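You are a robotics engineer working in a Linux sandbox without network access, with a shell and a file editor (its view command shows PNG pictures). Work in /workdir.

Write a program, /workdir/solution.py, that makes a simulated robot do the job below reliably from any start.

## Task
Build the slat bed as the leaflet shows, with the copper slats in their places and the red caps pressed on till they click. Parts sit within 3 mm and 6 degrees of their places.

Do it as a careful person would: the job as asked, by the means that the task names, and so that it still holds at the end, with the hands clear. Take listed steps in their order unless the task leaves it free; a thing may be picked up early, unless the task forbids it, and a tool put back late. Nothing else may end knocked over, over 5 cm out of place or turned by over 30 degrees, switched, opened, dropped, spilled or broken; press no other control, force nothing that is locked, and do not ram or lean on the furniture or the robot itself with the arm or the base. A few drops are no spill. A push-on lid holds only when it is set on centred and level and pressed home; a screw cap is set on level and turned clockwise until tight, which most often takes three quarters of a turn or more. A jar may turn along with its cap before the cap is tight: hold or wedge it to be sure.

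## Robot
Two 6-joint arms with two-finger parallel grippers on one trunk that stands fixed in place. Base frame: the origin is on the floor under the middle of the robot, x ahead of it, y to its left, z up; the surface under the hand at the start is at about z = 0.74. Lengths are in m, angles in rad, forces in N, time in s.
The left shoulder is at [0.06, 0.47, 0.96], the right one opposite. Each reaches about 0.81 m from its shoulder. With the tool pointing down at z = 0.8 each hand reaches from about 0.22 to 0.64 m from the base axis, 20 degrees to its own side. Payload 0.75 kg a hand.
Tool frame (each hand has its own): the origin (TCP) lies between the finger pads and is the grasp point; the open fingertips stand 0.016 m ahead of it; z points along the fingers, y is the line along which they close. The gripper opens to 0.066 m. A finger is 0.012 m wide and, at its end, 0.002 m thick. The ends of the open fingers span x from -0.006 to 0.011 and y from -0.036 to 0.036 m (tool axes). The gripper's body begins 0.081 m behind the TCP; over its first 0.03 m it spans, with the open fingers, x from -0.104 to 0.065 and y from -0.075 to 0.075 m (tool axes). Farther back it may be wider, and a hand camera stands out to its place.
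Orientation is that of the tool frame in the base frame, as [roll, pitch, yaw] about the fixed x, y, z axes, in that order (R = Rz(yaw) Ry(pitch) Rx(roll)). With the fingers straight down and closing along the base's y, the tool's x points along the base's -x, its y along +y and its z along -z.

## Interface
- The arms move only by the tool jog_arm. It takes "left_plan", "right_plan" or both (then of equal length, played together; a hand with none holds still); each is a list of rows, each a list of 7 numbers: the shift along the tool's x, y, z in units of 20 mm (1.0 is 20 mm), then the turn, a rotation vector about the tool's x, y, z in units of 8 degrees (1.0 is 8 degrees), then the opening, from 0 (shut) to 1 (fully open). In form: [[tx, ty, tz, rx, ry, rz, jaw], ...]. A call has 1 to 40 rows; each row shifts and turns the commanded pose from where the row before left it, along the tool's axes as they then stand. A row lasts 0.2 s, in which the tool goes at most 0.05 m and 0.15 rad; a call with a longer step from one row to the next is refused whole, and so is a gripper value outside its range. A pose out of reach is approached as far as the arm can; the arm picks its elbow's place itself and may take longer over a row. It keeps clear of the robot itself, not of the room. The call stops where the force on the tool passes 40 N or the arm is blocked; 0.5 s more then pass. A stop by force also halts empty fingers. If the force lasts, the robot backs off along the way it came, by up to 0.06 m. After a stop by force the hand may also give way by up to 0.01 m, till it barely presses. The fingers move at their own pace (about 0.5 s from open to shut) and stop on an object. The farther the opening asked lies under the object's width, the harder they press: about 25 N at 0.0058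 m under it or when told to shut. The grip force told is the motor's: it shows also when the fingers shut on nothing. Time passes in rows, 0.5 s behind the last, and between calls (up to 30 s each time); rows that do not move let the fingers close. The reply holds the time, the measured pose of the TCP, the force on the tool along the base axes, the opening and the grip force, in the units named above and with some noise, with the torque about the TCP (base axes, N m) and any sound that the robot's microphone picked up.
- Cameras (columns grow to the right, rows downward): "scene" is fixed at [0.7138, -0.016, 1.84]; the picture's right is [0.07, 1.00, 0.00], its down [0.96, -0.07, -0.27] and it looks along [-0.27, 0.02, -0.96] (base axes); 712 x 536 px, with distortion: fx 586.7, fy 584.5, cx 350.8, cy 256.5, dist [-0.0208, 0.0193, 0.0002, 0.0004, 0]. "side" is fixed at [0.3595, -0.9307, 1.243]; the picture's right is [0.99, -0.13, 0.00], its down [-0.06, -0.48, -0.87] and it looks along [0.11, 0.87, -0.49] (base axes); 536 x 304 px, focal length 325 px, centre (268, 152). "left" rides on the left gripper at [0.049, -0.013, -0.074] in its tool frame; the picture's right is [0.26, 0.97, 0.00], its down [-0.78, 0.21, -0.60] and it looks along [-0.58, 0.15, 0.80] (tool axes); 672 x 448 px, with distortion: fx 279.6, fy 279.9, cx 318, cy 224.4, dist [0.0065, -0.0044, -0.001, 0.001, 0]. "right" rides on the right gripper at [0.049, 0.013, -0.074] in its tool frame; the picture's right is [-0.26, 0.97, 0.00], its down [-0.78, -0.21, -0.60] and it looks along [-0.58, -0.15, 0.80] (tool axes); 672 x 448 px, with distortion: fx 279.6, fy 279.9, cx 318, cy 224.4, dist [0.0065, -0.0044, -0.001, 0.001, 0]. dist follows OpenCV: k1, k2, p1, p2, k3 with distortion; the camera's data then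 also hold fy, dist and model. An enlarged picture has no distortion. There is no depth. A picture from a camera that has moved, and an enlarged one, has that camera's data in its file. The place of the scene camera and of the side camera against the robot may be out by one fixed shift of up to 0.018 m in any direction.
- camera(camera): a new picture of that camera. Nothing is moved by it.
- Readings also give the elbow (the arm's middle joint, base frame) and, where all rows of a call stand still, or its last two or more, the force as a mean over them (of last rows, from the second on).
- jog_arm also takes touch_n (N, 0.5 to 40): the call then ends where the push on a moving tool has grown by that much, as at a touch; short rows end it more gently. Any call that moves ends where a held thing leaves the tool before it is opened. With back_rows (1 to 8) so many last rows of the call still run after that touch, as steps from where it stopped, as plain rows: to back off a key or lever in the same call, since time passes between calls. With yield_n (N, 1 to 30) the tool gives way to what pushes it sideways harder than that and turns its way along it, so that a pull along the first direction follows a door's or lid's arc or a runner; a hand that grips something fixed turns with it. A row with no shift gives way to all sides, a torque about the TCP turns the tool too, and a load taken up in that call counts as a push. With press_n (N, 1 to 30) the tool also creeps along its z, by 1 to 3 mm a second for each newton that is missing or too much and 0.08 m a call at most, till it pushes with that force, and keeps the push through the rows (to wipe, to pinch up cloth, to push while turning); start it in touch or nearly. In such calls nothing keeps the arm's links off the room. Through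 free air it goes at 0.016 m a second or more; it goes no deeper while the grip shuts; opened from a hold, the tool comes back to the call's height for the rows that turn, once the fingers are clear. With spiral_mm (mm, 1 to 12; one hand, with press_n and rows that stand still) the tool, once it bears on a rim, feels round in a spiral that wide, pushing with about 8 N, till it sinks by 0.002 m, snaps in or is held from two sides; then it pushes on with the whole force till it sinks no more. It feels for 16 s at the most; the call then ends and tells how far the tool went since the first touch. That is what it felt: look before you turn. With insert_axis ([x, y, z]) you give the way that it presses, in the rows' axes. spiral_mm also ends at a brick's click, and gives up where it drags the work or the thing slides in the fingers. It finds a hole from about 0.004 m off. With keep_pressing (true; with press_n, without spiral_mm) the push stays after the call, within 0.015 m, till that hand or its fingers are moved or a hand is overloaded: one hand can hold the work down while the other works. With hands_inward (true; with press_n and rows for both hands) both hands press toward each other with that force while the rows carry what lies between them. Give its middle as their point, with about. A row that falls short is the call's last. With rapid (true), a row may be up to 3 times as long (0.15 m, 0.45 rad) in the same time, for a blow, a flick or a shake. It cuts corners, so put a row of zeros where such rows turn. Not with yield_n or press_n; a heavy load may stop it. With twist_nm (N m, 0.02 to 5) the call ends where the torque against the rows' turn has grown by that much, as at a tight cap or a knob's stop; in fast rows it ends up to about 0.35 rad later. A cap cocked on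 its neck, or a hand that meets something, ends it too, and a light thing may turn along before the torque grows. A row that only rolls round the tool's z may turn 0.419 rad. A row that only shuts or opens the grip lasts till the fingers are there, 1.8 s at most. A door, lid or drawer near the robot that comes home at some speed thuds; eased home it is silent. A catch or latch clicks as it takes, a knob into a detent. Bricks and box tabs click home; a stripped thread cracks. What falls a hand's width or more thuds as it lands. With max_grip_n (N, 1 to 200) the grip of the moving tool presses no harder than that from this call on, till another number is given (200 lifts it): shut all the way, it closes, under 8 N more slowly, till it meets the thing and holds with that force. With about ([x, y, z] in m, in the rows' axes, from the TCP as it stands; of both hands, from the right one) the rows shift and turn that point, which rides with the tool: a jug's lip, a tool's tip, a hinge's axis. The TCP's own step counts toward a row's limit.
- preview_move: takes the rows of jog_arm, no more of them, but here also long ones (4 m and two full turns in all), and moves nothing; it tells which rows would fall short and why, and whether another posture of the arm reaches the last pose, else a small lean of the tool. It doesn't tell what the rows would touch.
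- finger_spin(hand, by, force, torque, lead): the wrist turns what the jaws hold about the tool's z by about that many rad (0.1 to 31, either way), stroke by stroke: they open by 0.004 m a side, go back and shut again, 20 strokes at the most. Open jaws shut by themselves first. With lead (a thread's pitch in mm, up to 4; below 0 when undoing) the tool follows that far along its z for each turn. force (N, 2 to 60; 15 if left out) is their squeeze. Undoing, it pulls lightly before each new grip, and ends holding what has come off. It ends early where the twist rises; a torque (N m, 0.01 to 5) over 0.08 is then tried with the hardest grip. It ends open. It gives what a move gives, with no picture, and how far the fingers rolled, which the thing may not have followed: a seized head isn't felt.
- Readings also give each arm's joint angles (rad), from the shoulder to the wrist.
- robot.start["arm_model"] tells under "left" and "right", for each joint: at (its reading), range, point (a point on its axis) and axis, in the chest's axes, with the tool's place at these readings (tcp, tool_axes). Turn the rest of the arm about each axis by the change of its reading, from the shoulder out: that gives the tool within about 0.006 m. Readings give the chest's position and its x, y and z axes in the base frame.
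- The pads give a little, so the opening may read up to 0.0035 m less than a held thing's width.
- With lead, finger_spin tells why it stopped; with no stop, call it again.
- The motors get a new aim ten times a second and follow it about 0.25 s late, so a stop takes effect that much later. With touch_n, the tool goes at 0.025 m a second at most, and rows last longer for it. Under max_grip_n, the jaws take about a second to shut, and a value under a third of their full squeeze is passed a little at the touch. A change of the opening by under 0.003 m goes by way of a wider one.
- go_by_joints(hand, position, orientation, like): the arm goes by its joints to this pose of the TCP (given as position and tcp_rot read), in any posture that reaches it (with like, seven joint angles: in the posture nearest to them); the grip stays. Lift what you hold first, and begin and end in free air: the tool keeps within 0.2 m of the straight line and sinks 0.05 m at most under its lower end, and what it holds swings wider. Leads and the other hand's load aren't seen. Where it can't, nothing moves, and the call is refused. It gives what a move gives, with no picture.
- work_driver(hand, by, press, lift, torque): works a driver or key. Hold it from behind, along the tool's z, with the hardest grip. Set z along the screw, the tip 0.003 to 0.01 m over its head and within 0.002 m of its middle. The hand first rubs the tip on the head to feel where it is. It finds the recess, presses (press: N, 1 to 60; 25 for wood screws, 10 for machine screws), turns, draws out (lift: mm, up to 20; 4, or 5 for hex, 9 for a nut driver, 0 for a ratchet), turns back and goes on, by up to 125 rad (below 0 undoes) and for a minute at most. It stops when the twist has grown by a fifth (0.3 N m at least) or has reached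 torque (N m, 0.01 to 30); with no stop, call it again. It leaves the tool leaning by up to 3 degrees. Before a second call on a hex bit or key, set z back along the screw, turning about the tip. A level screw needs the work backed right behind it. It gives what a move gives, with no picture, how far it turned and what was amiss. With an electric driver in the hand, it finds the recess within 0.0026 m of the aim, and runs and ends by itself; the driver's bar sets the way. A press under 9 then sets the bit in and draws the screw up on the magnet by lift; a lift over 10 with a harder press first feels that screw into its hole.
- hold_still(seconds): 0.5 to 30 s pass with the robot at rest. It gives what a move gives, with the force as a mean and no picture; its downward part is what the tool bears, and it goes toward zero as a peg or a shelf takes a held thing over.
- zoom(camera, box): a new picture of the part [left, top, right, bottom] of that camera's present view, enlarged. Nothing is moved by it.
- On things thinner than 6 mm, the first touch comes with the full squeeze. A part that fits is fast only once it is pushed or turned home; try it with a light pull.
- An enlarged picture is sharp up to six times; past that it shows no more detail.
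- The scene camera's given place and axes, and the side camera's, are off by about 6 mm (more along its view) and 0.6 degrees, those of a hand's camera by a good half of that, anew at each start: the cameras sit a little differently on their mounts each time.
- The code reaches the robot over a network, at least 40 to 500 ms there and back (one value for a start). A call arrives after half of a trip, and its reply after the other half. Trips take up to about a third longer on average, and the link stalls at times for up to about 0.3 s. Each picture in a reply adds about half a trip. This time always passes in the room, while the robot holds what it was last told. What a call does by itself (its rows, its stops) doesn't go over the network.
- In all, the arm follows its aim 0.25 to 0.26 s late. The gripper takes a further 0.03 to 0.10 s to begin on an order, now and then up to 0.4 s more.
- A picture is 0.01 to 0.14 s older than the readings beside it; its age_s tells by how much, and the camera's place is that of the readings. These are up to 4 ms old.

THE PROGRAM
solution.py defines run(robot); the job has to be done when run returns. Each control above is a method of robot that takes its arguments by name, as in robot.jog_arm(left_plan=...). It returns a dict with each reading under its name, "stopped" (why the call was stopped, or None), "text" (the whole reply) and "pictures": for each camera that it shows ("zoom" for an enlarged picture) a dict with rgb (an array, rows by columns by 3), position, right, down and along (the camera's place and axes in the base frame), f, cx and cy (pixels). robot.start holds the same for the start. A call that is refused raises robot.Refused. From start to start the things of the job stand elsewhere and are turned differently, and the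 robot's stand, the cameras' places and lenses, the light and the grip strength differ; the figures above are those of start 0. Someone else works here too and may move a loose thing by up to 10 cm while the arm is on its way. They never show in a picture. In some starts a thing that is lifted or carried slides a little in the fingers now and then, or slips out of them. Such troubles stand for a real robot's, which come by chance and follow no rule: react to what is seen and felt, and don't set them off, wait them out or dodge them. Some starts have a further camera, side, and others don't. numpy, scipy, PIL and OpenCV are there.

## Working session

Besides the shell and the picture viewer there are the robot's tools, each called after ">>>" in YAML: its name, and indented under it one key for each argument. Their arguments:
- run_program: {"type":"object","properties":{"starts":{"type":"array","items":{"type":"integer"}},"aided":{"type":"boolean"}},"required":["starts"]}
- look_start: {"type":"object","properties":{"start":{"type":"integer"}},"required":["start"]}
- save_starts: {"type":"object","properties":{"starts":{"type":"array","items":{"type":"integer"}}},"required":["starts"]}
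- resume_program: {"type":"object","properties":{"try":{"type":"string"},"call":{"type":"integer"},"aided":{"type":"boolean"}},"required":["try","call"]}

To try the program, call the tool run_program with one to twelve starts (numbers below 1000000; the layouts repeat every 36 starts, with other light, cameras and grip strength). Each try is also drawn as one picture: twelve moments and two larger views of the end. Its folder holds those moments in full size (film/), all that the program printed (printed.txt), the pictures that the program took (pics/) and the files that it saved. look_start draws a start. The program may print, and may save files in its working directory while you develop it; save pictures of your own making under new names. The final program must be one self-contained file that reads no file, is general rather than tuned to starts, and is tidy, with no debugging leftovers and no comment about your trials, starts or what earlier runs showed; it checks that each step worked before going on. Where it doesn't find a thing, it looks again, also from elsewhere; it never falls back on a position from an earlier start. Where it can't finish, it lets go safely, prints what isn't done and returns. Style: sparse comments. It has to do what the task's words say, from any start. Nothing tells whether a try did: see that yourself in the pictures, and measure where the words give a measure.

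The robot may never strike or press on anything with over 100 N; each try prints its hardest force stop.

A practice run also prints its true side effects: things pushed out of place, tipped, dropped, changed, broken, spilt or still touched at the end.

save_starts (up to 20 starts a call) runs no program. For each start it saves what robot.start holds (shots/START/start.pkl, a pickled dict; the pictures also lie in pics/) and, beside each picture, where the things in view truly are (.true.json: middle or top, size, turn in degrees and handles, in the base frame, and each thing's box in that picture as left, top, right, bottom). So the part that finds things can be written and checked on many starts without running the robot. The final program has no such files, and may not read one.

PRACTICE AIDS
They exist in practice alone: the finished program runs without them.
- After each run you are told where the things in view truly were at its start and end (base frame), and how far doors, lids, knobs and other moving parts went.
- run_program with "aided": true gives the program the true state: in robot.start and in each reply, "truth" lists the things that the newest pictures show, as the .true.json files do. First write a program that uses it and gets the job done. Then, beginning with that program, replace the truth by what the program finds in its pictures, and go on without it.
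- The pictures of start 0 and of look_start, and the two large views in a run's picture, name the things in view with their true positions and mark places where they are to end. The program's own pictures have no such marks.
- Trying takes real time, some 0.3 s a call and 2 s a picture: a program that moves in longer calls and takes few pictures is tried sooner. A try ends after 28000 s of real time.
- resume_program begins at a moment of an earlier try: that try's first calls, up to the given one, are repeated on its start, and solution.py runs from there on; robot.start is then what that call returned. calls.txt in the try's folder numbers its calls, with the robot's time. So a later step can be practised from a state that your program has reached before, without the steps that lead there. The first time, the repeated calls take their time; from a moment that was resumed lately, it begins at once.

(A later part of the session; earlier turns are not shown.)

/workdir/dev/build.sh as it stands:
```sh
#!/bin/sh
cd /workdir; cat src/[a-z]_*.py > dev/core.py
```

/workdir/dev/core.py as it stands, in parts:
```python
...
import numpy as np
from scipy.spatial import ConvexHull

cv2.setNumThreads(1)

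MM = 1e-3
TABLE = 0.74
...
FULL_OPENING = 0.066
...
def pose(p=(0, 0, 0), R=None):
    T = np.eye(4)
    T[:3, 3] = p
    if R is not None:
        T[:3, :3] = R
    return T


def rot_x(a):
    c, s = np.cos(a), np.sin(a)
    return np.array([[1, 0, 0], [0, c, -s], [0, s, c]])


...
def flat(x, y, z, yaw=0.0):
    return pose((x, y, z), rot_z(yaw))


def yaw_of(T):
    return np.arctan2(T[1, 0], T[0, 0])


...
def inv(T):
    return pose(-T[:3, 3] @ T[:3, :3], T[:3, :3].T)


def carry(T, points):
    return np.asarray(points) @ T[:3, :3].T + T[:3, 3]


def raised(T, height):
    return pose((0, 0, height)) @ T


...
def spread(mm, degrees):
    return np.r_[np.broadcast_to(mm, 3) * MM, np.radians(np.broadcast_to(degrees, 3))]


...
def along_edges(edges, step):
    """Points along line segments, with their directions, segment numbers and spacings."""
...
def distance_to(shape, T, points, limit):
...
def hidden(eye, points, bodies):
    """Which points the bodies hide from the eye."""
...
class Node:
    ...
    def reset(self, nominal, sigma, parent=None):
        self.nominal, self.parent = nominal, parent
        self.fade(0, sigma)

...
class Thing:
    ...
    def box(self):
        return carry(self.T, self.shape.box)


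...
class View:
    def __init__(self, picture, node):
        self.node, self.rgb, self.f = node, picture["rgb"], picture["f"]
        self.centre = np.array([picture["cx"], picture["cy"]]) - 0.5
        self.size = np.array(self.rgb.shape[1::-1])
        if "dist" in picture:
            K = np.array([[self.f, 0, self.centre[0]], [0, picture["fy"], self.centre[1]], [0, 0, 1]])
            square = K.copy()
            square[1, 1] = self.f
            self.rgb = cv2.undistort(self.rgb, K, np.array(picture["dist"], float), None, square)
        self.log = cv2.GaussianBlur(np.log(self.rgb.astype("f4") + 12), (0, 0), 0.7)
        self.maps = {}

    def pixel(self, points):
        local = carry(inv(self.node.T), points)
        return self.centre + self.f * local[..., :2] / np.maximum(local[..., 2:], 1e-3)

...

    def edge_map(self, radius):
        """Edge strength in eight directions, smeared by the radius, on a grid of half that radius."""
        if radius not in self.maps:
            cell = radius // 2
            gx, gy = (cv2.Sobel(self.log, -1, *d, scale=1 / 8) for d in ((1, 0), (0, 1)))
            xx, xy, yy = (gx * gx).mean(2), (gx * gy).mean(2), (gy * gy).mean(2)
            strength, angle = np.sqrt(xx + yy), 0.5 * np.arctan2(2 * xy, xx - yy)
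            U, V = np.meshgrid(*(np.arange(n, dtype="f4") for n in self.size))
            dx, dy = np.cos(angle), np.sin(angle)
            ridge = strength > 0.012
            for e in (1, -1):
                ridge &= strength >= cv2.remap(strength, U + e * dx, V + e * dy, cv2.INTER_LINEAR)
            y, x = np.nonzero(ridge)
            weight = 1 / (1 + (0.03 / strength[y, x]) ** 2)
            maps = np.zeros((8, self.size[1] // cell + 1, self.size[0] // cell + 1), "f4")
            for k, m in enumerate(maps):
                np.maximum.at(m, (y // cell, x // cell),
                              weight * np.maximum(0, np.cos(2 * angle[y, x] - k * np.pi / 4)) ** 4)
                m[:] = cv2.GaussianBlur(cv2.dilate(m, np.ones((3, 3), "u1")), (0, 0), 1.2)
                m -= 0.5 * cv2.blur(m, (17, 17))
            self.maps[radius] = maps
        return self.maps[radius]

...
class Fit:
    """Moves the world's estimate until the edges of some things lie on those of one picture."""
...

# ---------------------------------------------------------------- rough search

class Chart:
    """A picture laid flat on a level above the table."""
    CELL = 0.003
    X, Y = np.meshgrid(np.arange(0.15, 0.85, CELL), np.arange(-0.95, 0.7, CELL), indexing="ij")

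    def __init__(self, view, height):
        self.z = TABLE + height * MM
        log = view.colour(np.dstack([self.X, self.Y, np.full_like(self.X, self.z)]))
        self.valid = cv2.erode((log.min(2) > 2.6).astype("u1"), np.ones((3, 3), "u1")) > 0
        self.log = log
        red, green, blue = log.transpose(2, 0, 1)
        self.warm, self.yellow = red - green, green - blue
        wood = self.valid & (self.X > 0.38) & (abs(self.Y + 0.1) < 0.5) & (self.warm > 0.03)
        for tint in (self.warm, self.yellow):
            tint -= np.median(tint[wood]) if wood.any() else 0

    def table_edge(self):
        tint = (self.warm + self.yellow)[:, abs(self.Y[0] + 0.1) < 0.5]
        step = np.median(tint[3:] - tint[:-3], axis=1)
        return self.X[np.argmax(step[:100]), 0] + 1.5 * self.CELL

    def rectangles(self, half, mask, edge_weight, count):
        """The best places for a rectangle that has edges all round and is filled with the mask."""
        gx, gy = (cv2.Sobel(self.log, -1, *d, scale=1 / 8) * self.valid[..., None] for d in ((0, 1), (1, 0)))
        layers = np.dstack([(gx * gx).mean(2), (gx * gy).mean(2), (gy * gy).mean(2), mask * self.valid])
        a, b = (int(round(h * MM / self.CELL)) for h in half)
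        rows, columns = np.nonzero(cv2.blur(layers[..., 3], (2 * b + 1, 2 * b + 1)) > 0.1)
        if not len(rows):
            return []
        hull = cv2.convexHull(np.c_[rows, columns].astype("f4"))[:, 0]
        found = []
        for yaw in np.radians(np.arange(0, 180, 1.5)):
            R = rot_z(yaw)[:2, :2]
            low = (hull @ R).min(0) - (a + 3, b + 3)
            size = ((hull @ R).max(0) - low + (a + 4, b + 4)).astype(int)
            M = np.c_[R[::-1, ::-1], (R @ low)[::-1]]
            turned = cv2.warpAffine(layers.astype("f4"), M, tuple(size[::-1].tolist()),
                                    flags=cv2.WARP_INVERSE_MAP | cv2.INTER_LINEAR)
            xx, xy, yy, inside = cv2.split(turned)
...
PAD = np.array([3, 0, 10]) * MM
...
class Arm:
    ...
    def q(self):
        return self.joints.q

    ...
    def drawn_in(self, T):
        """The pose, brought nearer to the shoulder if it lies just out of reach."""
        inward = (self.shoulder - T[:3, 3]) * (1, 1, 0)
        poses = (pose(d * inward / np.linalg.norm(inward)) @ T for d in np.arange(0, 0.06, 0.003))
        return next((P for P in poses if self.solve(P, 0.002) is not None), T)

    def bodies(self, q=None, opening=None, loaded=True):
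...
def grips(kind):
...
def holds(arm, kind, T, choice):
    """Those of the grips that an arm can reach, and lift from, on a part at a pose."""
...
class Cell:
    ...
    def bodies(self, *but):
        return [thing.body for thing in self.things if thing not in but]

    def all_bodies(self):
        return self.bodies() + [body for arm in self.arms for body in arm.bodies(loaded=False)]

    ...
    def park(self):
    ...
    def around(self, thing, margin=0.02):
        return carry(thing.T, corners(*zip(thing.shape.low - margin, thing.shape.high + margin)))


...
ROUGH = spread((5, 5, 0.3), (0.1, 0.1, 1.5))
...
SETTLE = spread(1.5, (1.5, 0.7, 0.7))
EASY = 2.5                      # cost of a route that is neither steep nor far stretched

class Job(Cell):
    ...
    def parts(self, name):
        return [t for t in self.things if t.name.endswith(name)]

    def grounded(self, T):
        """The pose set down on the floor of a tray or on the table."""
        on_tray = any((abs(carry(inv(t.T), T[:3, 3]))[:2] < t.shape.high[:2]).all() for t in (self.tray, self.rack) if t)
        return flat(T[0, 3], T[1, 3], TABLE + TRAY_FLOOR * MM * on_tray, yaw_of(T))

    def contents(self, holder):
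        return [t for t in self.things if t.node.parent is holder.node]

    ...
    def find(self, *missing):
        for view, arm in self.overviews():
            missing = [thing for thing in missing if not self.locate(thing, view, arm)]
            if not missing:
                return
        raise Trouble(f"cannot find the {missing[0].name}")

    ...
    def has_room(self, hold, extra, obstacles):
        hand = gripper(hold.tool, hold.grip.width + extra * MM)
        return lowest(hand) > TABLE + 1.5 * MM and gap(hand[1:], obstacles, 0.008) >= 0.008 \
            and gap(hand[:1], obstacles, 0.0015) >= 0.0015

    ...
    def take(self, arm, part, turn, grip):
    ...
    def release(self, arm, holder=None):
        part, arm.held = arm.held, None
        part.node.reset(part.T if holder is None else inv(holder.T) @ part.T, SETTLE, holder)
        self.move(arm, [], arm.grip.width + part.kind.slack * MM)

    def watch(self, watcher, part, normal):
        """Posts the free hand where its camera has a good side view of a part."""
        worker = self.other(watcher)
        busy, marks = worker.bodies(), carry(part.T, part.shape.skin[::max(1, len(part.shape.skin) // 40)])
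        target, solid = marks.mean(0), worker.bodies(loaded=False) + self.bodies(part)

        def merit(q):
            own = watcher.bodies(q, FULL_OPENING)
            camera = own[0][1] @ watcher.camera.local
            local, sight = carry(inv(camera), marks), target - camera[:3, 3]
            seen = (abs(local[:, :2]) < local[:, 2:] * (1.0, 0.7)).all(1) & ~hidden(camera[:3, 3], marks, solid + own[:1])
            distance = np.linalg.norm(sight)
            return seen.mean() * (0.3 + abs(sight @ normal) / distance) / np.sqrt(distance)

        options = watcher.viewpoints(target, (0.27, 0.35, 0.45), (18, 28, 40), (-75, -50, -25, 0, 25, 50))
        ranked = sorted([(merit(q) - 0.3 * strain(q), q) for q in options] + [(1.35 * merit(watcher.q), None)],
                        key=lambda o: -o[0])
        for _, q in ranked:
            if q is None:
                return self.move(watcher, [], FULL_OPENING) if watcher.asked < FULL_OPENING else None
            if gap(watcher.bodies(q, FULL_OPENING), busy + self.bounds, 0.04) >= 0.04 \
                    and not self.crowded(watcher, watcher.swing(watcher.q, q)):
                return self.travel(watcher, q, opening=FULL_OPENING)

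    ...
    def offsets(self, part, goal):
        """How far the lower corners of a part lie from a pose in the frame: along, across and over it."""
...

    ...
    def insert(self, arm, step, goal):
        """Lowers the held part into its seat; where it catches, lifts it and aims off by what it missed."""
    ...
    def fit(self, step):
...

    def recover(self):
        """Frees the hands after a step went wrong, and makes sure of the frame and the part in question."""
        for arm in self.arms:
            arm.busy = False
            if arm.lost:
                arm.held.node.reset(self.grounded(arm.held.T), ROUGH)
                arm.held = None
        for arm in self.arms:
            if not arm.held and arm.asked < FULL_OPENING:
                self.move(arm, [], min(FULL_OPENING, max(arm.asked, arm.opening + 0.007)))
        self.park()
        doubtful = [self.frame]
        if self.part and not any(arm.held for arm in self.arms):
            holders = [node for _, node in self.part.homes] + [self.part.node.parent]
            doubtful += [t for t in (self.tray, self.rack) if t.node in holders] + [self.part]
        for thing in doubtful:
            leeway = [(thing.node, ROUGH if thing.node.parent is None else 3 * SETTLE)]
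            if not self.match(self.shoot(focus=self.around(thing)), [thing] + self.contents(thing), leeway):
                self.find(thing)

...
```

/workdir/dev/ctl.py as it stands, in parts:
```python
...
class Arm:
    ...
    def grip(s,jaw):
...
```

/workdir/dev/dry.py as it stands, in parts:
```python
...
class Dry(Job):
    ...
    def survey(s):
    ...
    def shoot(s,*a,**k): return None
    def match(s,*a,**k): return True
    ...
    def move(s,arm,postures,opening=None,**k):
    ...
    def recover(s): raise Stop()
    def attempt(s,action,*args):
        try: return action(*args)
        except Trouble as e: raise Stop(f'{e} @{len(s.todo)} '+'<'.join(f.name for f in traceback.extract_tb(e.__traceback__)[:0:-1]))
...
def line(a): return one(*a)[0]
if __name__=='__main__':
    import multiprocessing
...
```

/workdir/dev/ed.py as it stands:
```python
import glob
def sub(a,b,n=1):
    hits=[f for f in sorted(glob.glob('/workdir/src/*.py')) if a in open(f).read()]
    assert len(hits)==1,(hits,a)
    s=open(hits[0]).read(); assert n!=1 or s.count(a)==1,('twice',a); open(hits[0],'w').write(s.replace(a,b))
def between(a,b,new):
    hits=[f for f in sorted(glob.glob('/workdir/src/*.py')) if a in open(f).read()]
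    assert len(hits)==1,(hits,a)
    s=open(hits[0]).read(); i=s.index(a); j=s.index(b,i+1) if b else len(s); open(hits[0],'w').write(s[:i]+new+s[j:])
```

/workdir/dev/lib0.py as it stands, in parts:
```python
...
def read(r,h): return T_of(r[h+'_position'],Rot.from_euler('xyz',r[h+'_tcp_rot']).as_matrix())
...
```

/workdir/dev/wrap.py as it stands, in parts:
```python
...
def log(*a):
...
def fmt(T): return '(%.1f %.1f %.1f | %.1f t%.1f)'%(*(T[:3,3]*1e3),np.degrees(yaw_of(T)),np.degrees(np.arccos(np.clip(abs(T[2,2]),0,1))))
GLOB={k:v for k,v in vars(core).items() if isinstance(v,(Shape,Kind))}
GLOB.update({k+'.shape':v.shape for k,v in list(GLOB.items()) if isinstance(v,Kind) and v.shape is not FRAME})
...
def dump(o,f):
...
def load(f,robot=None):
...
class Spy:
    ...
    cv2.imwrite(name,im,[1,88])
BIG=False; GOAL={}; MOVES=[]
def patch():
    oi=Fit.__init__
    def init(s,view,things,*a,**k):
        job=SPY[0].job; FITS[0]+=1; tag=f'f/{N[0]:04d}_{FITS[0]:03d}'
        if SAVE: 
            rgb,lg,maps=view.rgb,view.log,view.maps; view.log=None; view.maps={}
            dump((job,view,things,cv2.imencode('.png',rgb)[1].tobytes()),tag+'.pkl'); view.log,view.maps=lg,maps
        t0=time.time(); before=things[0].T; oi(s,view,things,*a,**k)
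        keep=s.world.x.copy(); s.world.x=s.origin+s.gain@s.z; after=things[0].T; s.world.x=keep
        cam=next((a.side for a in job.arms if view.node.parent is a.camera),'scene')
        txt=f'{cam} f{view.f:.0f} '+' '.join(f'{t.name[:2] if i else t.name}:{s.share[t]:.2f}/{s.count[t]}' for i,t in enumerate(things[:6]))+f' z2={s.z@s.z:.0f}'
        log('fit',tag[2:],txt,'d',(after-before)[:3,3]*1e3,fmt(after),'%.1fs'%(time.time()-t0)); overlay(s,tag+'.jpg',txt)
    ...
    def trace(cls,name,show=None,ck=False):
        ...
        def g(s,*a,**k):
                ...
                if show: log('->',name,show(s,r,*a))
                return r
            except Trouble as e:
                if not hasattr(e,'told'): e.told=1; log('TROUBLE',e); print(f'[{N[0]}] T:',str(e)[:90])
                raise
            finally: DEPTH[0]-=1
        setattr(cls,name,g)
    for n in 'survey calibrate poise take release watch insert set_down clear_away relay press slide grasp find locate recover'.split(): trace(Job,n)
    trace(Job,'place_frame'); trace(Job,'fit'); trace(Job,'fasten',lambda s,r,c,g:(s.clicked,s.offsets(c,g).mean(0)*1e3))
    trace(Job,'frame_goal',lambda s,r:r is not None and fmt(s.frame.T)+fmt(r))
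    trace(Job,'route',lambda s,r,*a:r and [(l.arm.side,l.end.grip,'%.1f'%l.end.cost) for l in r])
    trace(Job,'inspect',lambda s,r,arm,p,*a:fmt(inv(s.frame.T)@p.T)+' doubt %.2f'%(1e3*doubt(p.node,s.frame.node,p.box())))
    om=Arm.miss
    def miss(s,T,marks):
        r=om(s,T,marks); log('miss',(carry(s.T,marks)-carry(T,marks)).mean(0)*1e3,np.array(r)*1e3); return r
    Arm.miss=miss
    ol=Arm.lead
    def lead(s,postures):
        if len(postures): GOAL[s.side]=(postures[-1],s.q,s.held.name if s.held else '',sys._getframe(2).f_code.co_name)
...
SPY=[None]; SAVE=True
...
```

```bash
cd /workdir; cat > /tmp/e3.py <<'EOF'
from ed import *
sub("from scipy.spatial import ConvexHull\n", "from scipy.spatial import ConvexHull\nfrom scipy.spatial.transform import Rotation\n")
sub("        self.maps = {}\n\n    def pixel", "        self.maps, self.unexplained = {}, True\n\n    def pixel")
sub("            ridge = strength > 0.012\n", "            ridge = (strength > 0.012) & self.unexplained\n")
sub('''    def edge_map(self, radius):''', '''    def explain(self, bodies):
        """Leaves the edges of these bodies out of the edge maps."""
        mask = np.zeros(self.size[::-1], "u1")
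        for shape, T in bodies:
            points = carry(T, along_edges(shape.edges, 0.8 * MM)[0])
            u = self.pixel(points).round().astype(int)
            inside = (u >= 0).all(1) & (u < self.size).all(1)
            u = u[inside][~hidden(self.node.T[:3, 3], points[inside], bodies)]
            mask[u[:, 1], u[:, 0]] = 1
        self.maps, self.unexplained = {}, cv2.dilate(mask, np.ones((4, 4), "u1")) == 0

    def edge_map(self, radius):''')
sub('''# ---------------------------------------------------------------- rough search
''', '''# ---------------------------------------------------------------- rough search

def tumbles(shape, last, views, count=30000):
    """Poses near the last known one, at any tilt, in which a long part's edges meet those of several pictures."""
    rng, middle = np.random.default_rng(0), shape.box.mean(0)
    points, directions, _, step = along_edges(shape.edges, MM)
    pick = rng.choice(len(points), 70, replace=False, p=step / step.sum())
    marks = np.vstack([points[pick], points[pick] + MM * directions[pick]]) - middle
    half = shape.high - middle
    levers = np.hypot(np.roll(half, 1), np.roll(half, 2))

    def value(R, p, radius):
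        total = 0
        for view in views:
            C, maps = inv(view.node.T), view.edge_map(radius)
            local = (C[:3, :3] @ R).astype("f4") @ marks.T.astype("f4") + carry(C, p).astype("f4")[..., None]
            u, ahead = np.split(view.f * local[:, :2] / np.maximum(local[:, 2:], 0.01), 2, axis=2)
            facing = np.round(np.arctan2(*(ahead - u).transpose(1, 0, 2)) * -8 / np.pi).astype(int) % 8
            x, y = ((u + view.centre[:, None] + 0.5) // (radius // 2)).astype(int).transpose(1, 0, 2)
            inside = (x >= 0) & (x < maps.shape[2]) & (y >= 0) & (y < maps.shape[1])
            total = total + (maps[facing, y * inside, x * inside] * inside).mean(1)
        return total - 100 * np.maximum(0, TABLE - 2 * MM - p[:, 2] + abs(R[:, 2]) @ half)

    angles = rng.normal(size=(count, 3)) * (0.25, 0.1, 0.7) + (yaw_of(last), 0, 0)
    angles[::4, 0] = rng.uniform(-np.pi, np.pi, len(angles[::4]))
    angles[::3, 2] = rng.choice([-np.pi / 2, np.pi / 2], len(angles[::3]))
    R = Rotation.from_euler("ZYX", angles).as_matrix()
    p = np.c_[last[:2, 3] + 0.025 * rng.normal(size=(count, 2)), TABLE + abs(R[:, 2]) @ half + rng.exponential(0.02, count)]
    for radius, keep in ((16, 300), (16, 200), (8, 150), (8, 100), (4, 60), (4, 40), (4, 30), (2, 16), (2, 10)):
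        order, best = np.argsort(-value(R, p, radius))[:3000], []
        probes = (R[order] @ np.diag(half)[:, [0, 2]] * 0.7).reshape(-1, 6)
        probes = np.c_[p[order], probes * np.where(probes[:, ::2] @ last[:3, 0] < 0, -1, 1)[:, None] ** np.tile((1, 0), 3)]
        while len(order) and len(best) < keep:
            best.append(order[0])
            far = np.linalg.norm(probes - probes[0], axis=1) > 0.003 + 0.0004 * radius
            order, probes = order[far], probes[far]
        found = [pose(p[i] - R[i] @ middle, R[i]) for i in best]
        again = np.repeat(best, 12000 // len(best))
        noise = rng.normal(size=(len(again), 6)) * 0.0004 * radius * rng.random((len(again), 1))
        R = np.vstack([R[best], R[again] @ Rotation.from_rotvec(noise[:, 3:] / levers).as_matrix()])
        p = np.vstack([p[best], p[again] + noise[:, :3]])
    return found

''')
sub('''    def watch(self, watcher, part, normal):
        """Posts the free hand where its camera has a good side view of a part."""''', '''    def watch(self, watcher, part, normal, elevations=(18, 28, 40)):
        """Posts a free hand where its camera has a good view of one side of a part."""''')
sub("(0.27, 0.35, 0.45), (18, 28, 40), (-75", "(0.27, 0.35, 0.45), elevations, (-75")

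between("    def recover(self", "    def attempt(", '''    def hunt(self, part):
        """Makes sure of a part that may have fallen, whichever way up, with all cameras at once."""
        last, guesses = part.T, [(part.node.local, part.node.parent)] + part.homes
        for arm in sorted(self.arms, key=lambda a: np.linalg.norm(a.shoulder - last[:3, 3])):
            self.watch(arm, part, np.eye(3)[2], (40, 55, 70))
        focus = self.around(part, 0.06)
        views = [self.shoot(arm, focus) for arm in [None] + self.arms]
        views = [view for view in views if (abs(view.pixel(last[:3, 3]) / view.size - 0.5) < 0.45).all()]
        return self.identify(part, views, last, guesses)

    def identify(self, part, views, last, guesses):
        part.node.reset(flat(0, 0, 0), ROUGH)
        near = [t for t in self.things if distance_to(*t.body, last[None, :3, 3], 0.1) < 0.1]
        for view in views if near else ():
            self.match(view, sorted(near, key=lambda t: t.kind is not None)[:6])
            view.explain(self.all_bodies())
        guesses += [(T, None) for T in tumbles(part.shape, last, views)]
        before, results = (self.world.x, self.world.cov), []
        for T, holder in guesses:
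            self.world.x, self.world.cov = (a.copy() for a in before)
            part.node.reset(T, SETTLE if holder else TUMBLED, holder)
            for view in views:
                self.match(view, [part])
            fits = [Fit(view, [part], self.all_bodies) for view in views]
            rating = np.average([self.rating(fit) for fit in fits], weights=[fit.count[part] + 1 for fit in fits])
            results.append((rating + 0.03 * bool(holder), T, holder, self.world.x, self.world.cov))
        rating, part.node.nominal, part.node.parent, self.world.x, self.world.cov = max(results, key=lambda r: r[0])
        return rating > 0.55

    def recover(self):
        """Frees the hands after a step went wrong, and makes sure of the frame and the part in question."""
        for arm in self.arms:
            arm.busy = False
            if arm.lost:
                arm.held.node.reset(self.grounded(arm.held.T), ROUGH)
                arm.held = None
        for arm in self.arms:
            if not arm.held and arm.asked < FULL_OPENING:
                self.move(arm, [], min(FULL_OPENING, max(arm.asked, arm.opening + 0.007)))
        self.park()
        part = None if any(arm.held for arm in self.arms) else self.part
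        holders = [node for _, node in part.homes] + [part.node.parent] if part else []
        for thing in [self.frame] + [t for t in (self.tray, self.rack) if t.node in holders]:
            if not self.match(self.shoot(focus=self.around(thing)), [thing] + self.contents(thing), [(thing.node, ROUGH)]):
                self.find(thing)
        if part and not self.hunt(part):
            self.find(part)

''')
sub("EASY = 2.5", "TUMBLED = spread(2, (5, 1.5, 1.5))\nEASY = 2.5")
EOF
PYTHONPATH=dev python /tmp/e3.py; sh dev/build.sh; python - <<'EOF'
s=open('/workdir/dev/wrap.py').read()
s=s.replace("trace(Job,'fasten',lambda s,r,c,g:(s.clicked,s.offsets(c,g).mean(0)*1e3))","trace(Job,'fasten',lambda s,r,c,g:(c.clicked,s.offsets(c,g.seat).mean(0)*1e3)); trace(Job,'hunt',lambda s,r,p:(r,full(p.T),p.node.parent is not None))")
s=s.replace("(l.arm.side,l.end.grip,'%.1f'%l.end.cost)","(l.arm.side,gname(l.end.grip),'%.1f'%l.end.cost)")
s=s.replace("GLOB={k:v","def full(T):\n    from scipy.spatial.transform import Rotation\n    return '(%.1f %.1f %.1f | ypr %.1f %.1f %.1f)'%(*(T[:3,3]*1e3),*Rotation.from_matrix(T[:3,:3]).as_euler('ZYX',degrees=True))\ndef gname(g):\n    T=pose(R=rot_x(-g.spot.roll))@g.T; return 'x%.0f l%.0f t%.0f%s'%(carry(T,PAD)[0]*1e3,np.degrees(np.arcsin(T[0,2])),g.spot.tip,'E'*bool(g.spot.roll))\nGLOB={k:v",1)
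s=s.replace("""    oi=Fit.__init__
    def init(s,view,things,*a,**k):
""","""    oi=Fit.__init__; oid=Job.identify
    def identify(s,part,views,last,guesses):
        keep=[(v.log,v.maps) for v in views]; imgs=[cv2.imencode('.png',v.rgb)[1].tobytes() for v in views]
        for v in views: v.log=None; v.maps={}
        dump((s,part,views,last,guesses,imgs),f'hunt_{N[0]:04d}.pkl')
        for v,k in zip(views,keep): v.log,v.maps=k
        QUIET[0]=True
        try: r=oid(s,part,views,last,guesses)
        finally: QUIET[0]=False
        for v in views: v.unexplained=True; v.maps={}; Fit(v,[part],s.all_bodies)
        return r
    Job.identify=identify
    def init(s,view,things,*a,**k):
        if QUIET[0]: return oi(s,view,things,*a,**k)
""")
s=s.replace("BIG=False;","QUIET=[False]; BIG=False;")
open('/workdir/dev/wrap.py','w').write(s)
EOF
cat > dev/x_drop.py <<'EOF'
"""Drops parts on purpose (practice only) to collect pictures of fallen parts and to try the recovery."""
import wrap
from wrap import *
def main(job):
    rng=np.random.default_rng(int(abs(job.arms[0].q[0])*1e4))
    job.survey()
    for arm in job.arms: job.attempt(job.calibrate,arm)
    job.attempt(job.find_caps)
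    def drop(part):
        job.part=part; obstacles=job.bodies(part)+job.bounds
        hs=sorted([(h.cost+rng.random(),a,h) for a in job.arms for h in holds(a,part.kind,part.T,[g for g in grips(part.kind) if g.proper])],key=lambda o:o[0])
        _,arm,h=next(o for o in hs if job.has_room(o[2],part.kind.wide,obstacles))
        job.take(arm,part,inv(part.T)@h.at,h.grip)
        height=rng.uniform(.015,.1); side=rng.normal(size=2)*.012*(height>.05)
        job.move(arm,arm.line(raised(arm.T,height*.6),arm.drawn_in(pose((*side,height))@arm.T)))
        log('DROP',part.name,'%.0f'%(height*1e3),full(part.T))
        part.node.reset(job.grounded(part.T),ROUGH); arm.held=None
        job.move(arm,[],h.grip.width+.008); job.move(arm,[],0); job.adrift=True
        job.recover()
        if 'truth' in SPY[0].last: log('TRUTH',[t for t in SPY[0].last['truth'] if part.name.split()[-1] in str(t.get('name'))][:12])
        print(part.name,'h%.0f'%(height*1e3),full(part.T),part.node.parent is not None)
    S=job.parts('slat'); S.sort(key=lambda t:t.node.nominal[1,3])
    for part in [S[1],job.parts('comb')[0],job.parts('cap')[0],S[5],job.parts('fence')[0],job.parts('cap')[1],S[8],job.parts('pan')[0],job.parts('cap')[2],job.parts('cap')[3]]:
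        try: drop(part)
        except (Trouble,StopIteration) as e:
            log('FAILED',repr(e)); print(part.name,'failed',repr(e)[:60]); job.part=None
            for a in job.arms:
                if a.held: job.release(a)
            job.recover()
    job.park()
def run(robot): wrap.run(robot,main)
EOF
cat solution.py; cat > solution.py <<'EOF'
import sys
sys.path.insert(0, '/workdir/dev')
from x_drop import run
EOF
python -c "
import sys; sys.path.insert(0,'dev'); import x_drop"; (time timeout 500 python dev/dry.py $(seq 8 35)) 2>&1 | cut -c1-150
```

```text
import sys; sys.path.insert(0,'/workdir/dev')
import wrap
def run(robot): wrap.run(robot)
 8 ok slide2 (573 19 -10)>(413 19 0) Rpin edge-64 ho1 pa0.0 co1.4 sl1.1 fe1.1 ca0.2 rows3848  7s
 9 ok fakecap slide2 (571 27 -3)>(401 27 -3) Rpin edge-81 ho2 pa0.0 co1.5 sl0.6 fe1.1 ca0.3 rows4318  8s
10 ok fakecap slide2 (498 -24 -13)>(398 16 -3) Rpin edge-34 ho1 pa0.0 co1.3 sl0.5 fe1.1 ca0.2 rows3906  7s
11 ok slide2 (512 -102 -92)>(402 -92 -92) edge+32 ho5 pa0.0 co0.0 sl1.4 fe0.0 ca0.3 rows4248  7s
12 ok slide2 (558 -30 -171)>(438 10 -171) Rpin edge-101 ho0 ca0.6 pa0.0 co0.8 sl0.5 fe1.3 rows3915  7s
13 ok slide2 (466 6 177)>(406 16 177) Rpin edge-26 ho1 pa0.0 co1.6 sl0.7 fe0.7 ca0.2 rows4061  7s
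14 ok slide1 (645 -111 -93)>(475 -101 -93) edge+2 ho7 ca1.0 pa0.0 co0.0 sl3.4 fe0.2 rows5177  12s
15 ok slide2 (504 -14 175)>(404 26 175) Rpin edge-30 ho2 ca0.2 pa0.0 co1.5 sl0.6 fe0.7 rows4253  8s
16 ok slide2 (470 60 16)>(420 -0 16) Rpin edge-26 ho0 ca1.8 pa0.0 co0.2 sl0.3 fe0.6 rows3776  7s
17 ok slide2 (489 2 -90)>(369 2 -90) Rtab edge+54 ho1 pa0.0 co0.0 sl1.3 fe0.1 ca1.0 rows4150  10s
18 ok  edge+162 ho7 pa0.0 co0.2 sl2.1 fe0.4 ca0.3 rows4243  7s
19 ok slide2 (552 -62 -7)>(442 -102 -7) edge-45 ho5 pa0.0 co0.0 sl1.4 fe0.1 ca0.6 rows4150  7s
20 ok slide2 (514 34 -89)>(374 34 -89) Rpin edge+6 ho1 pa0.0 co0.2 sl1.6 fe0.3 ca0.5 rows4218  8s
21 ok slide2 (481 2 -28)>(411 -18 -28) edge-40 ho5 pa0.0 co1.5 sl2.0 fe1.5 ca0.7 rows4093  7s
22 ok slide2 (541 -90 167)>(441 -100 167) edge-52 ho6 pa0.0 co0.0 sl1.7 fe0.2 ca0.5 rows4330  7s
23 ok  edge+33 ho4 pa0.0 co0.0 sl1.4 fe0.0 ca0.4 rows3946  7s
24 ok slide2 (503 -23 21)>(423 -13 21) Rpin edge-76 ho0 pa0.0 co0.2 sl0.3 fe0.2 ca0.6 rows3454  6s
25 ok slide2 (484 -92 179)>(374 -82 179) edge-5 ho0 pa0.0 co0.0 sl1.6 fe0.0 ca0.4 rows3759  6s
26 ok slide2 (451 -3 179)>(411 7 179) Rpin edge-18 ho1 pa0.0 co0.8 sl1.0 fe0.7 ca0.2 rows4150  7s
27 ok slide2 (538 -50 -88)>(388 -40 -88) edge+18 ho3 ca0.7 pa0.0 co0.0 sl1.4 fe0.0 rows4435  7s
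28 ok  edge+94 ho8 pa0.0 co0.0 sl1.3 fe0.0 ca0.3 rows4887  8s
29 ok fakecap slide2 (551 -18 -1)>(411 22 -1) Rpin edge-68 ho1 pa0.0 co2.0 sl0.5 fe1.1 ca0.2 rows3567  7s
30 ok slide2 (501 -105 -89)>(421 -95 -89) edge+53 ho6 pa0.0 co0.0 sl1.2 fe0.1 ca0.5 rows4541  7s
31 ok  edge+154 ho6 pa0.0 co0.0 sl1.4 fe0.0 ca0.2 rows4046  6s
32 ok slide2 (520 -147 -91)>(370 -137 -91) edge+2 ho6 ca0.1 pa0.0 co0.0 sl2.0 fe0.0 rows4598  8s
33 ok slide2 (518 -18 15)>(418 -18 15) Rpin edge-27 ho0 ca0.4 pa0.0 co0.1 sl0.6 fe0.2 rows3552  7s
34 ok slide2 (613 -103 -90)>(463 -83 -90) edge-2 ho6 ca1.1 pa0.0 co0.1 sl1.2 fe0.2 rows4882  9s
35 ok fakecap slide2 (542 -110 -171)>(472 -190 -171) edge-17 ho8 ca0.5 pa0.0 co0.0 sl1.4 fe0.0 rows4285  7s

real	1m44.502s
user	3m25.960s
sys	0m0.262s
```

>>> run_program:
  starts: [36,40,54,67]
  aided: true

```text
start 36: the program ran to its end; ended at 709 s after 237 calls; force stops 0; side effects: none; picture: runs/024_start36/film.png
truly, at the start (base frame, m): slat frame middle [0.448, -0.006, 0.773], turned -144.0 degrees; slag pan middle [0.537, -0.407, 0.755], turned 0.0 degrees; slat comb middle [0.485, -0.217, 0.768], turned 0.0 degrees; slat comb middle [0.485, -0.247, 0.768], turned 0.0 degrees; steel slat middle [0.477, 0.333, 0.769], turned -1.0 degrees; steel slat middle [0.477, 0.307, 0.769], turned -1.0 degrees; copper slat middle [0.479, 0.437, 0.769], turned -1.0 degrees; steel slat middle [0.476, 0.281, 0.769], turned -1.0 degrees; copper slat middle [0.479, 0.411, 0.769], turned -1.0 degrees; copper slat middle [0.478, 0.385, 0.769], turned -1.0 degrees; steel slat middle [0.476, 0.255, 0.769], turned -1.0 degrees; copper slat middle [0.478, 0.359, 0.769], turned -1.0 degrees; steel slat middle [0.476, 0.229, 0.769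], turned -1.0 degrees; steel slat middle [0.475, 0.203, 0.769], turned -1.0 degrees; fence middle [0.485, -0.29, 0.763], turned 0.0 degrees; fence middle [0.485, -0.335, 0.763], turned 0.0 degrees
truly, at the end (base frame, m): slat frame middle [0.448, -0.006, 0.773], turned -144.0 degrees; slag pan middle [0.519, -0.422, 0.758], turned 0.0 degrees; slat comb middle [0.486, -0.217, 0.768], turned 0.0 degrees; slat comb middle [0.485, -0.247, 0.768], turned 0.0 degrees; steel slat middle [0.488, 0.32, 0.772], turned -1.0 degrees; steel slat middle [0.477, 0.305, 0.769], turned -1.0 degrees; copper slat middle [0.479, 0.437, 0.769], turned -1.0 degrees; steel slat middle [0.476, 0.281, 0.769], turned -1.0 degrees; copper slat middle [0.479, 0.411, 0.769], turned -1.0 degrees; copper slat middle [0.478, 0.385, 0.769], turned -1.0 degrees; steel slat middle [0.476, 0.255, 0.769], turned -1.0 degrees; copper slat middle [0.478, 0.359, 0.769], turned -1.0 degrees; steel slat middle [0.473, 0.221, 0.781], turned 0.0 degrees; steel slat middle [0.475, 0.203, 0.769], turned -1.0 degrees; fence middle [0.485, -0.29, 0.763], turned 0.0 degrees; fence middle [0.487, -0.335, 0.763], turned 0.0 degrees
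steel slat h96 (461.0 227.7 761.0 | ypr -179.8 -0.1 -0.2) False
comb h22 (479.0 -210.2 749.4 | ypr 0.6 0.1 0.8) True
cap h36 (540.8 -481.5 739.9 | ypr 0.7 -0.3 -2.7) False
steel slat h95 (475.3 342.2 756.9 | ypr -0.4 0.1 46.6) False
fence h41 (484.0 -328.1 746.1 | ypr 0.4 1.0 0.4) False
cap h85 (403.4 -402.4 745.7 | ypr 138.3 19.3 8.9) False
copper slat h26 (465.2 418.8 748.9 | ypr -0.4 0.1 -0.1) True
pan h70 (516.9 -415.2 745.5 | ypr 1.2 1.3 0.9) False
cap h89 (468.0 -518.4 740.5 | ypr 0.6 -0.3 -3.5) False
cap h35 (599.5 -487.7 739.7 | ypr 0.6 -0.7 0.8) False
calls 237 sim 709s real 674s todo 19

start 40: the program ran to its end; ended at 682 s after 240 calls; force stops 0; side effects: none; picture: runs/024_start40/film.png
truly, at the start (base frame, m): slat frame middle [0.563, 0.027, 0.773], turned 170.0 degrees; slag pan middle [0.66, -0.342, 0.755], turned 12.0 degrees; slat comb middle [0.571, -0.166, 0.768], turned 12.0 degrees; slat comb middle [0.577, -0.195, 0.768], turned 12.0 degrees; steel slat middle [0.569, 0.388, 0.769], turned -19.0 degrees; steel slat middle [0.56, 0.363, 0.769], turned -19.0 degrees; copper slat middle [0.602, 0.487, 0.769], turned -19.0 degrees; steel slat middle [0.552, 0.339, 0.769], turned -19.0 degrees; copper slat middle [0.593, 0.462, 0.769], turned -19.0 degrees; copper slat middle [0.585, 0.437, 0.769], turned -19.0 degrees; steel slat middle [0.544, 0.314, 0.769], turned -19.0 degrees; copper slat middle [0.577, 0.413, 0.769], turned -19.0 degrees; steel slat middle [0.536, 0.289, 0.769], turned -19.0 degrees; steel slat middle [0.527, 0.265, 0.769], turned -19.0 degrees; fence middle [0.585, -0.237, 0.763], turned 12.0 degrees; fence middle [0.594, -0.281, 0.763], turned 12.0 degrees
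truly, at the end (base frame, m): slat frame middle [0.563, 0.027, 0.773], turned 170.0 degrees; slag pan middle [0.664, -0.365, 0.758], turned 12.0 degrees; slat comb middle [0.573, -0.166, 0.768], turned 12.0 degrees; slat comb middle [0.577, -0.195, 0.768], turned 12.0 degrees; steel slat middle [0.553, 0.372, 0.779], turned -19.0 degrees; steel slat middle [0.56, 0.362, 0.769], turned -19.0 degrees; copper slat middle [0.602, 0.487, 0.769], turned -19.0 degrees; steel slat middle [0.552, 0.339, 0.769], turned -19.0 degrees; copper slat middle [0.605, 0.467, 0.781], turned -18.0 degrees; copper slat middle [0.585, 0.437, 0.769], turned -19.0 degrees; steel slat middle [0.544, 0.314, 0.769], turned -19.0 degrees; copper slat middle [0.577, 0.413, 0.769], turned -19.0 degrees; steel slat middle [0.52, 0.28, 0.781], turned -18.0 degrees; steel slat middle [0.527, 0.265, 0.769], turned -19.0 degrees; fence middle [0.586, -0.237, 0.763], turned 12.0 degrees; fence middle [0.595, -0.281, 0.763], turned 12.0 degrees
steel slat h61 (519.3 280.8 760.8 | ypr -18.8 -0.1 -0.2) False
comb h50 (569.7 -165.6 749.1 | ypr 11.2 -0.0 -0.1) True
cap h30 (393.1 -244.7 746.5 | ypr -106.3 -85.2 -5.5) False
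steel slat h96 (559.6 383.7 758.5 | ypr -19.1 -0.3 35.6) False
fence h25 (591.4 -281.2 746.5 | ypr -168.9 -0.3 -0.4) False
cap h70 (389.5 -368.9 740.1 | ypr 71.3 1.3 -2.5) False
copper slat h55 (607.3 467.2 761.2 | ypr -18.8 0.2 -0.2) False
pan h52 (659.2 -366.2 749.0 | ypr 11.4 0.5 -4.7) False
cap h57 (661.6 -418.9 756.5 | ypr 15.0 -3.8 159.2) False
cap h40 (470.3 -492.8 739.8 | ypr 11.1 -0.9 -0.3) False
calls 240 sim 682s real 664s todo 19

start 54: the program ran to its end; ended at 761 s after 285 calls; force stops 0; side effects: none; picture: runs/024_start54/film.png
truly, at the start (base frame, m): slat frame middle [0.487, -0.104, 0.773], turned -86.0 degrees; slag pan middle [0.487, -0.507, 0.755], turned 0.0 degrees; slat comb middle [0.435, -0.317, 0.768], turned 0.0 degrees; slat comb middle [0.435, -0.347, 0.768], turned 0.0 degrees; steel slat middle [0.429, 0.235, 0.769], turned -7.0 degrees; steel slat middle [0.425, 0.209, 0.769], turned -7.0 degrees; copper slat middle [0.442, 0.338, 0.769], turned -7.0 degrees; steel slat middle [0.422, 0.183, 0.769], turned -7.0 degrees; copper slat middle [0.439, 0.312, 0.769], turned -7.0 degrees; copper slat middle [0.435, 0.286, 0.769], turned -7.0 degrees; steel slat middle [0.419, 0.157, 0.769], turned -7.0 degrees; copper slat middle [0.432, 0.261, 0.769], turned -7.0 degrees; steel slat middle [0.415, 0.132, 0.769], turned -7.0 degrees; steel slat middle [0.412, 0.106, 0.769], turned -7.0 degrees; fence middle [0.435, -0.39, 0.763], turned 0.0 degrees; fence middle [0.435, -0.435, 0.763], turned 0.0 degrees
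truly, at the end (base frame, m): slat frame middle [0.487, -0.104, 0.773], turned -86.0 degrees; slag pan middle [0.487, -0.507, 0.755], turned 0.0 degrees; slat comb middle [0.436, -0.317, 0.768], turned 0.0 degrees; slat comb middle [0.435, -0.347, 0.768], turned 0.0 degrees; steel slat middle [0.429, 0.235, 0.769], turned -7.0 degrees; steel slat middle [0.425, 0.209, 0.769], turned -7.0 degrees; copper slat middle [0.442, 0.338, 0.769], turned -7.0 degrees; steel slat middle [0.422, 0.183, 0.769], turned -7.0 degrees; copper slat middle [0.436, 0.301, 0.781], turned -7.0 degrees; copper slat middle [0.435, 0.286, 0.769], turned -7.0 degrees; steel slat middle [0.419, 0.157, 0.769], turned -7.0 degrees; copper slat middle [0.432, 0.261, 0.769], turned -7.0 degrees; steel slat middle [0.418, 0.131, 0.769], turned -7.0 degrees; steel slat middle [0.412, 0.106, 0.769], turned -7.0 degrees; fence middle [0.435, -0.39, 0.763], turned 0.0 degrees; fence middle [0.435, -0.431, 0.763], turned 0.0 degrees
steel slat h45 (419.5 133.5 748.9 | ypr -7.1 -0.0 0.2) True
comb h27 (438.2 -315.2 748.9 | ypr 0.1 0.1 -0.2) True
[132] T: cannot find the cap
cap failed Trouble('cannot find the cap')
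steel slat h39 (429.0 238.5 748.9 | ypr -7.2 -0.0 -0.0) True
fence h75 (435.6 -428.4 745.3 | ypr 0.5 -0.1 0.1) False
cap h17 (284.9 -594.7 756.0 | ypr 6.5 0.2 178.7) False
copper slat h97 (429.2 305.4 760.9 | ypr -6.1 0.0 0.1) False
pan h40 (487.9 -502.8 744.7 | ypr 0.6 0.2 0.4) False
cap h29 (312.4 -152.3 755.7 | ypr -115.3 -0.9 -179.0) False
cap h59 (316.3 -228.7 739.6 | ypr -171.0 0.3 1.1) False
calls 285 sim 761s real 712s todo 19

start 67: the program ran to its end; ended at 668 s after 251 calls; force stops 0; side effects: none; picture: runs/024_start67/film.png
truly, at the start (base frame, m): slat frame middle [0.522, -0.249, 0.773], turned -89.0 degrees; slag pan middle [0.386, -0.772, 0.75], turned 178.0 degrees; slat comb middle [0.485, -0.467, 0.768], turned 0.0 degrees; slat comb middle [0.485, -0.497, 0.768], turned 0.0 degrees; steel slat middle [0.48, 0.085, 0.769], turned -2.0 degrees; steel slat middle [0.479, 0.059, 0.769], turned -2.0 degrees; copper slat middle [0.485, 0.189, 0.769], turned -2.0 degrees; steel slat middle [0.478, 0.033, 0.769], turned -2.0 degrees; copper slat middle [0.483, 0.163, 0.769], turned -2.0 degrees; copper slat middle [0.482, 0.137, 0.769], turned -2.0 degrees; steel slat middle [0.477, 0.007, 0.769], turned -2.0 degrees; copper slat middle [0.481, 0.111, 0.769], turned -2.0 degrees; steel slat middle [0.476, -0.019, 0.769], turned -2.0 degrees; steel slat middle [0.475, -0.045, 0.769], turned -2.0 degrees; fence middle [0.485, -0.54, 0.763], turned 0.0 degrees; fence middle [0.485, -0.585, 0.763], turned 0.0 degrees
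truly, at the end (base frame, m): slat frame middle [0.522, -0.249, 0.773], turned -89.0 degrees; slag pan middle [0.393, -0.768, 0.75], turned 178.0 degrees; slat comb middle [0.487, -0.467, 0.768], turned 0.0 degrees; slat comb middle [0.485, -0.497, 0.768], turned 0.0 degrees; steel slat middle [0.476, 0.079, 0.781], turned -2.0 degrees; steel slat middle [0.479, 0.059, 0.769], turned -2.0 degrees; copper slat middle [0.485, 0.189, 0.769], turned -2.0 degrees; steel slat middle [0.478, 0.033, 0.769], turned -2.0 degrees; copper slat middle [0.485, 0.163, 0.769], turned -2.0 degrees; copper slat middle [0.482, 0.137, 0.769], turned -2.0 degrees; steel slat middle [0.477, 0.007, 0.769], turned -2.0 degrees; copper slat middle [0.481, 0.111, 0.769], turned -2.0 degrees; steel slat middle [0.478, -0.02, 0.769], turned -2.0 degrees; steel slat middle [0.475, -0.045, 0.769], turned -2.0 degrees; fence middle [0.485, -0.54, 0.763], turned 0.0 degrees; fence middle [0.505, -0.557, 0.768], turned 0.0 degrees
steel slat h25 (476.0 -23.6 748.9 | ypr -2.5 0.1 0.0) True
comb h24 (483.7 -471.0 748.9 | ypr -0.1 -0.1 0.3) True
cap h100 (628.1 -636.0 760.2 | ypr 129.3 5.8 179.0) False
steel slat h96 (472.0 75.9 760.5 | ypr -2.4 0.1 -0.0) False
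fence h66 (499.6 -562.0 749.9 | ypr -0.0 -0.1 0.0) False
cap h90 (560.2 -689.8 744.8 | ypr -150.1 0.3 1.3) False
copper slat h41 (480.6 159.5 748.6 | ypr -2.3 0.0 -0.1) True
pan h61 (387.3 -771.6 739.8 | ypr -2.1 0.2 1.5) False
cap h23 (364.5 -642.1 758.1 | ypr -31.0 -16.7 168.5) False
cap h56 (314.5 -218.6 739.3 | ypr -0.1 0.1 -0.7) False
calls 251 sim 668s real 635s todo 19
```

```bash
cd /workdir; for s in 36 40 54 67; do echo == $s; grep -A0 "DROP\|> hunt\|TROUBLE" runs/024_start$s/log.txt | sed 's/  */ /g' | cut -c1-110; done | grep -i -A1 "drop cap\|==" | grep -v "^--"; cat dev/mont.py dev/raw.py; ls runs/024_start40/ | head -30
```

```text
== 36
[ 50] DROP steel slat 96 (467.2 225.7 844.1 | ypr 179.6 0.2 0.1)
[ 93] DROP cap 36 (542.7 -482.1 778.2 | ypr -149.4 0.4 0.4)
[ 149] DROP cap 85 (401.8 -398.1 830.4 | ypr 151.0 0.6 -0.7)
[ 205] DROP cap 89 (470.2 -517.5 830.0 | ypr -119.4 0.1 0.7)
[ 223] DROP cap 35 (598.9 -488.1 776.9 | ypr -29.2 -0.4 0.0)
== 40
[ 48] DROP steel slat 61 (520.5 278.8 811.1 | ypr -18.9 -0.6 -0.2)
[ 92] DROP cap 30 (397.1 -255.3 771.7 | ypr -168.5 1.0 -0.4)
[ 152] DROP cap 70 (390.0 -367.9 811.7 | ypr 71.3 -0.2 -0.5)
[ 207] DROP cap 57 (662.4 -419.8 797.3 | ypr 71.0 0.2 -0.6)
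[ 225] DROP cap 40 (470.6 -493.4 781.8 | ypr 101.0 0.3 -0.7)
== 54
[ 50] DROP steel slat 45 (419.2 131.6 794.9 | ypr 172.6 0.4 0.2)
[ 95] DROP cap 36 (333.4 -601.7 778.6 | ypr 0.3 -1.0 -0.5)
[ 183] DROP cap 17 (283.8 -595.9 759.1 | ypr 90.2 0.6 -0.7)
[ 241] DROP cap 29 (312.5 -152.0 770.3 | ypr -29.5 -0.1 0.7)
[ 263] DROP cap 59 (316.8 -228.4 801.4 | ypr -89.2 0.5 0.9)
== 67
[ 48] DROP steel slat 25 (473.9 -21.5 771.3 | ypr -2.5 0.1 0.2)
[ 91] DROP cap 100 (629.7 -638.3 847.2 | ypr -150.1 0.2 0.7)
[ 150] DROP cap 90 (561.2 -689.7 835.1 | ypr -150.2 0.2 0.2)
[ 212] DROP cap 23 (364.8 -642.0 769.4 | ypr 60.3 0.1 -1.0)
[ 230] DROP cap 56 (317.0 -215.7 796.1 | ypr 59.9 -0.5 -0.4)
import sys,glob
from PIL import Image, ImageDraw
out=sys.argv[1]; nc=int(sys.argv[2]); sc=float(sys.argv[3]); fs=sys.argv[4:]
ims=[Image.open(f).convert('RGB') for f in fs]
ims=[i.resize((int(i.width*sc),int(i.height*sc)),Image.LANCZOS) for i in ims]
w=max(i.width for i in ims); h=max(i.height for i in ims)
W=Image.new('RGB',(w*nc,h*((len(ims)+nc-1)//nc)))
for k,(i,f) in enumerate(zip(ims,fs)):
    ImageDraw.Draw(i).text((3,3),f.split('/')[-1],fill=(255,255,0)); W.paste(i,((k%nc)*w,(k//nc)*h))
W.save(out)
"""raw.py out ncols scale pkl[:l,t,r,b]... : the pictures inside fit pickles, without overlay"""
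import sys; sys.path.insert(0,'/workdir/dev')
import wrap, cv2, numpy as np
ims=[]
for a in sys.argv[4:]:
    f,*c=a.split(':'); im=cv2.imdecode(np.frombuffer(wrap.load(f)[3],'u1'),1)[...,::-1]
    if c: l,t,r,b=map(int,c[0].split(',')); im=im[t:b,l:r]
    ims.append(cv2.resize(im,None,fx=float(sys.argv[3]),fy=float(sys.argv[3]),interpolation=cv2.INTER_CUBIC if float(sys.argv[3])>1 else cv2.INTER_AREA))
h,w=(max(i.shape[k] for i in ims) for k in(0,1)); n=int(sys.argv[2]); out=np.zeros((-(-len(ims)//n)*h,n*w,3),'u1')
for k,i in enumerate(ims): out[k//n*h:k//n*h+i.shape[0],k%n*w:k%n*w+i.shape[1]]=i
cv2.imwrite(sys.argv[1],out)
calls.pkl
calls.txt
core_used.py
end.pkl
f
film
film.png
hunt_0062.pkl
hunt_0086.pkl
hunt_0110.pkl
hunt_0129.pkl
hunt_0147.pkl
hunt_0165.pkl
hunt_0184.pkl
hunt_0202.pkl
hunt_0220.pkl
hunt_0239.pkl
log.txt
moves.pkl
pics
printed.txt
solution.py
```

```bash
cd /workdir; cat > dev/hv.py <<'EOF'
"""hv.py out half scale ncols hunt.pkl... : crops of the hunt's views round the last place"""
import sys; sys.path.insert(0,'/workdir/dev')
import wrap, cv2, numpy as np
from core import *
def opened(f):
    job,part,views,last,guesses,imgs=wrap.load(f)
    for v,b in zip(views,imgs):
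        v.rgb=cv2.imdecode(np.frombuffer(b,'u1'),1); v.log=cv2.GaussianBlur(np.log(v.rgb.astype('f4')+12),(0,0),.7)
    return job,part,views,last,guesses
def crop(v,at,half,size,im=None):
    u=v.pixel(at); r=v.f*half/carry(inv(v.node.T),at)[2]; s=size/(2*r)
    return cv2.warpAffine(v.rgb if im is None else im,np.array([[s,0,size/2-s*u[0]],[0,s,size/2-s*u[1]]]),(size,size),flags=cv2.INTER_CUBIC)[...,::-1].copy(),u,s
def sheet(tiles,n,out):
    h,w=tiles[0].shape[:2]; W=np.zeros((-(-len(tiles)//n)*h,n*w,3),'u1')
    for k,t in enumerate(tiles): W[k//n*h:k//n*h+h,k%n*w:k%n*w+w]=t
    cv2.imwrite(out,W)
if __name__=='__main__':
    half,size,n=float(sys.argv[2]),int(sys.argv[3]),int(sys.argv[4]); tiles=[]
    for f in sys.argv[5:]:
        job,part,views,last,guesses=opened(f)
        ts=[crop(v,last[:3,3]+(0,0,.008),half,size)[0] for v in views]
        cv2.putText(ts[0],f[13:-4],(2,12),0,.4,(0,255,255)); tiles+=(ts+[np.zeros_like(ts[0])]*3)[:3]
    sheet(tiles,n,sys.argv[1])
EOF
for s in 36 40 54 67; do python - <<EOF
import sys,glob; sys.path.insert(0,'dev'); import wrap
print(*[f for f in sorted(glob.glob('runs/024_start$s/hunt_*.pkl')) if wrap.load(f)[1].name=='cap'])
EOF
done > /tmp/caps.txt; cat /tmp/caps.txt; python dev/hv.py /tmp/a.png 0.03 160 9 $(cat /tmp/caps.txt)
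```

```text
runs/024_start36/hunt_0107.pkl runs/024_start36/hunt_0163.pkl runs/024_start36/hunt_0218.pkl runs/024_start36/hunt_0236.pkl
runs/024_start40/hunt_0110.pkl runs/024_start40/hunt_0165.pkl runs/024_start40/hunt_0220.pkl runs/024_start40/hunt_0239.pkl
runs/024_start54/hunt_0109.pkl runs/024_start54/hunt_0196.pkl runs/024_start54/hunt_0258.pkl runs/024_start54/hunt_0281.pkl
runs/024_start67/hunt_0103.pkl runs/024_start67/hunt_0163.pkl runs/024_start67/hunt_0225.pkl runs/024_start67/hunt_0247.pkl
```

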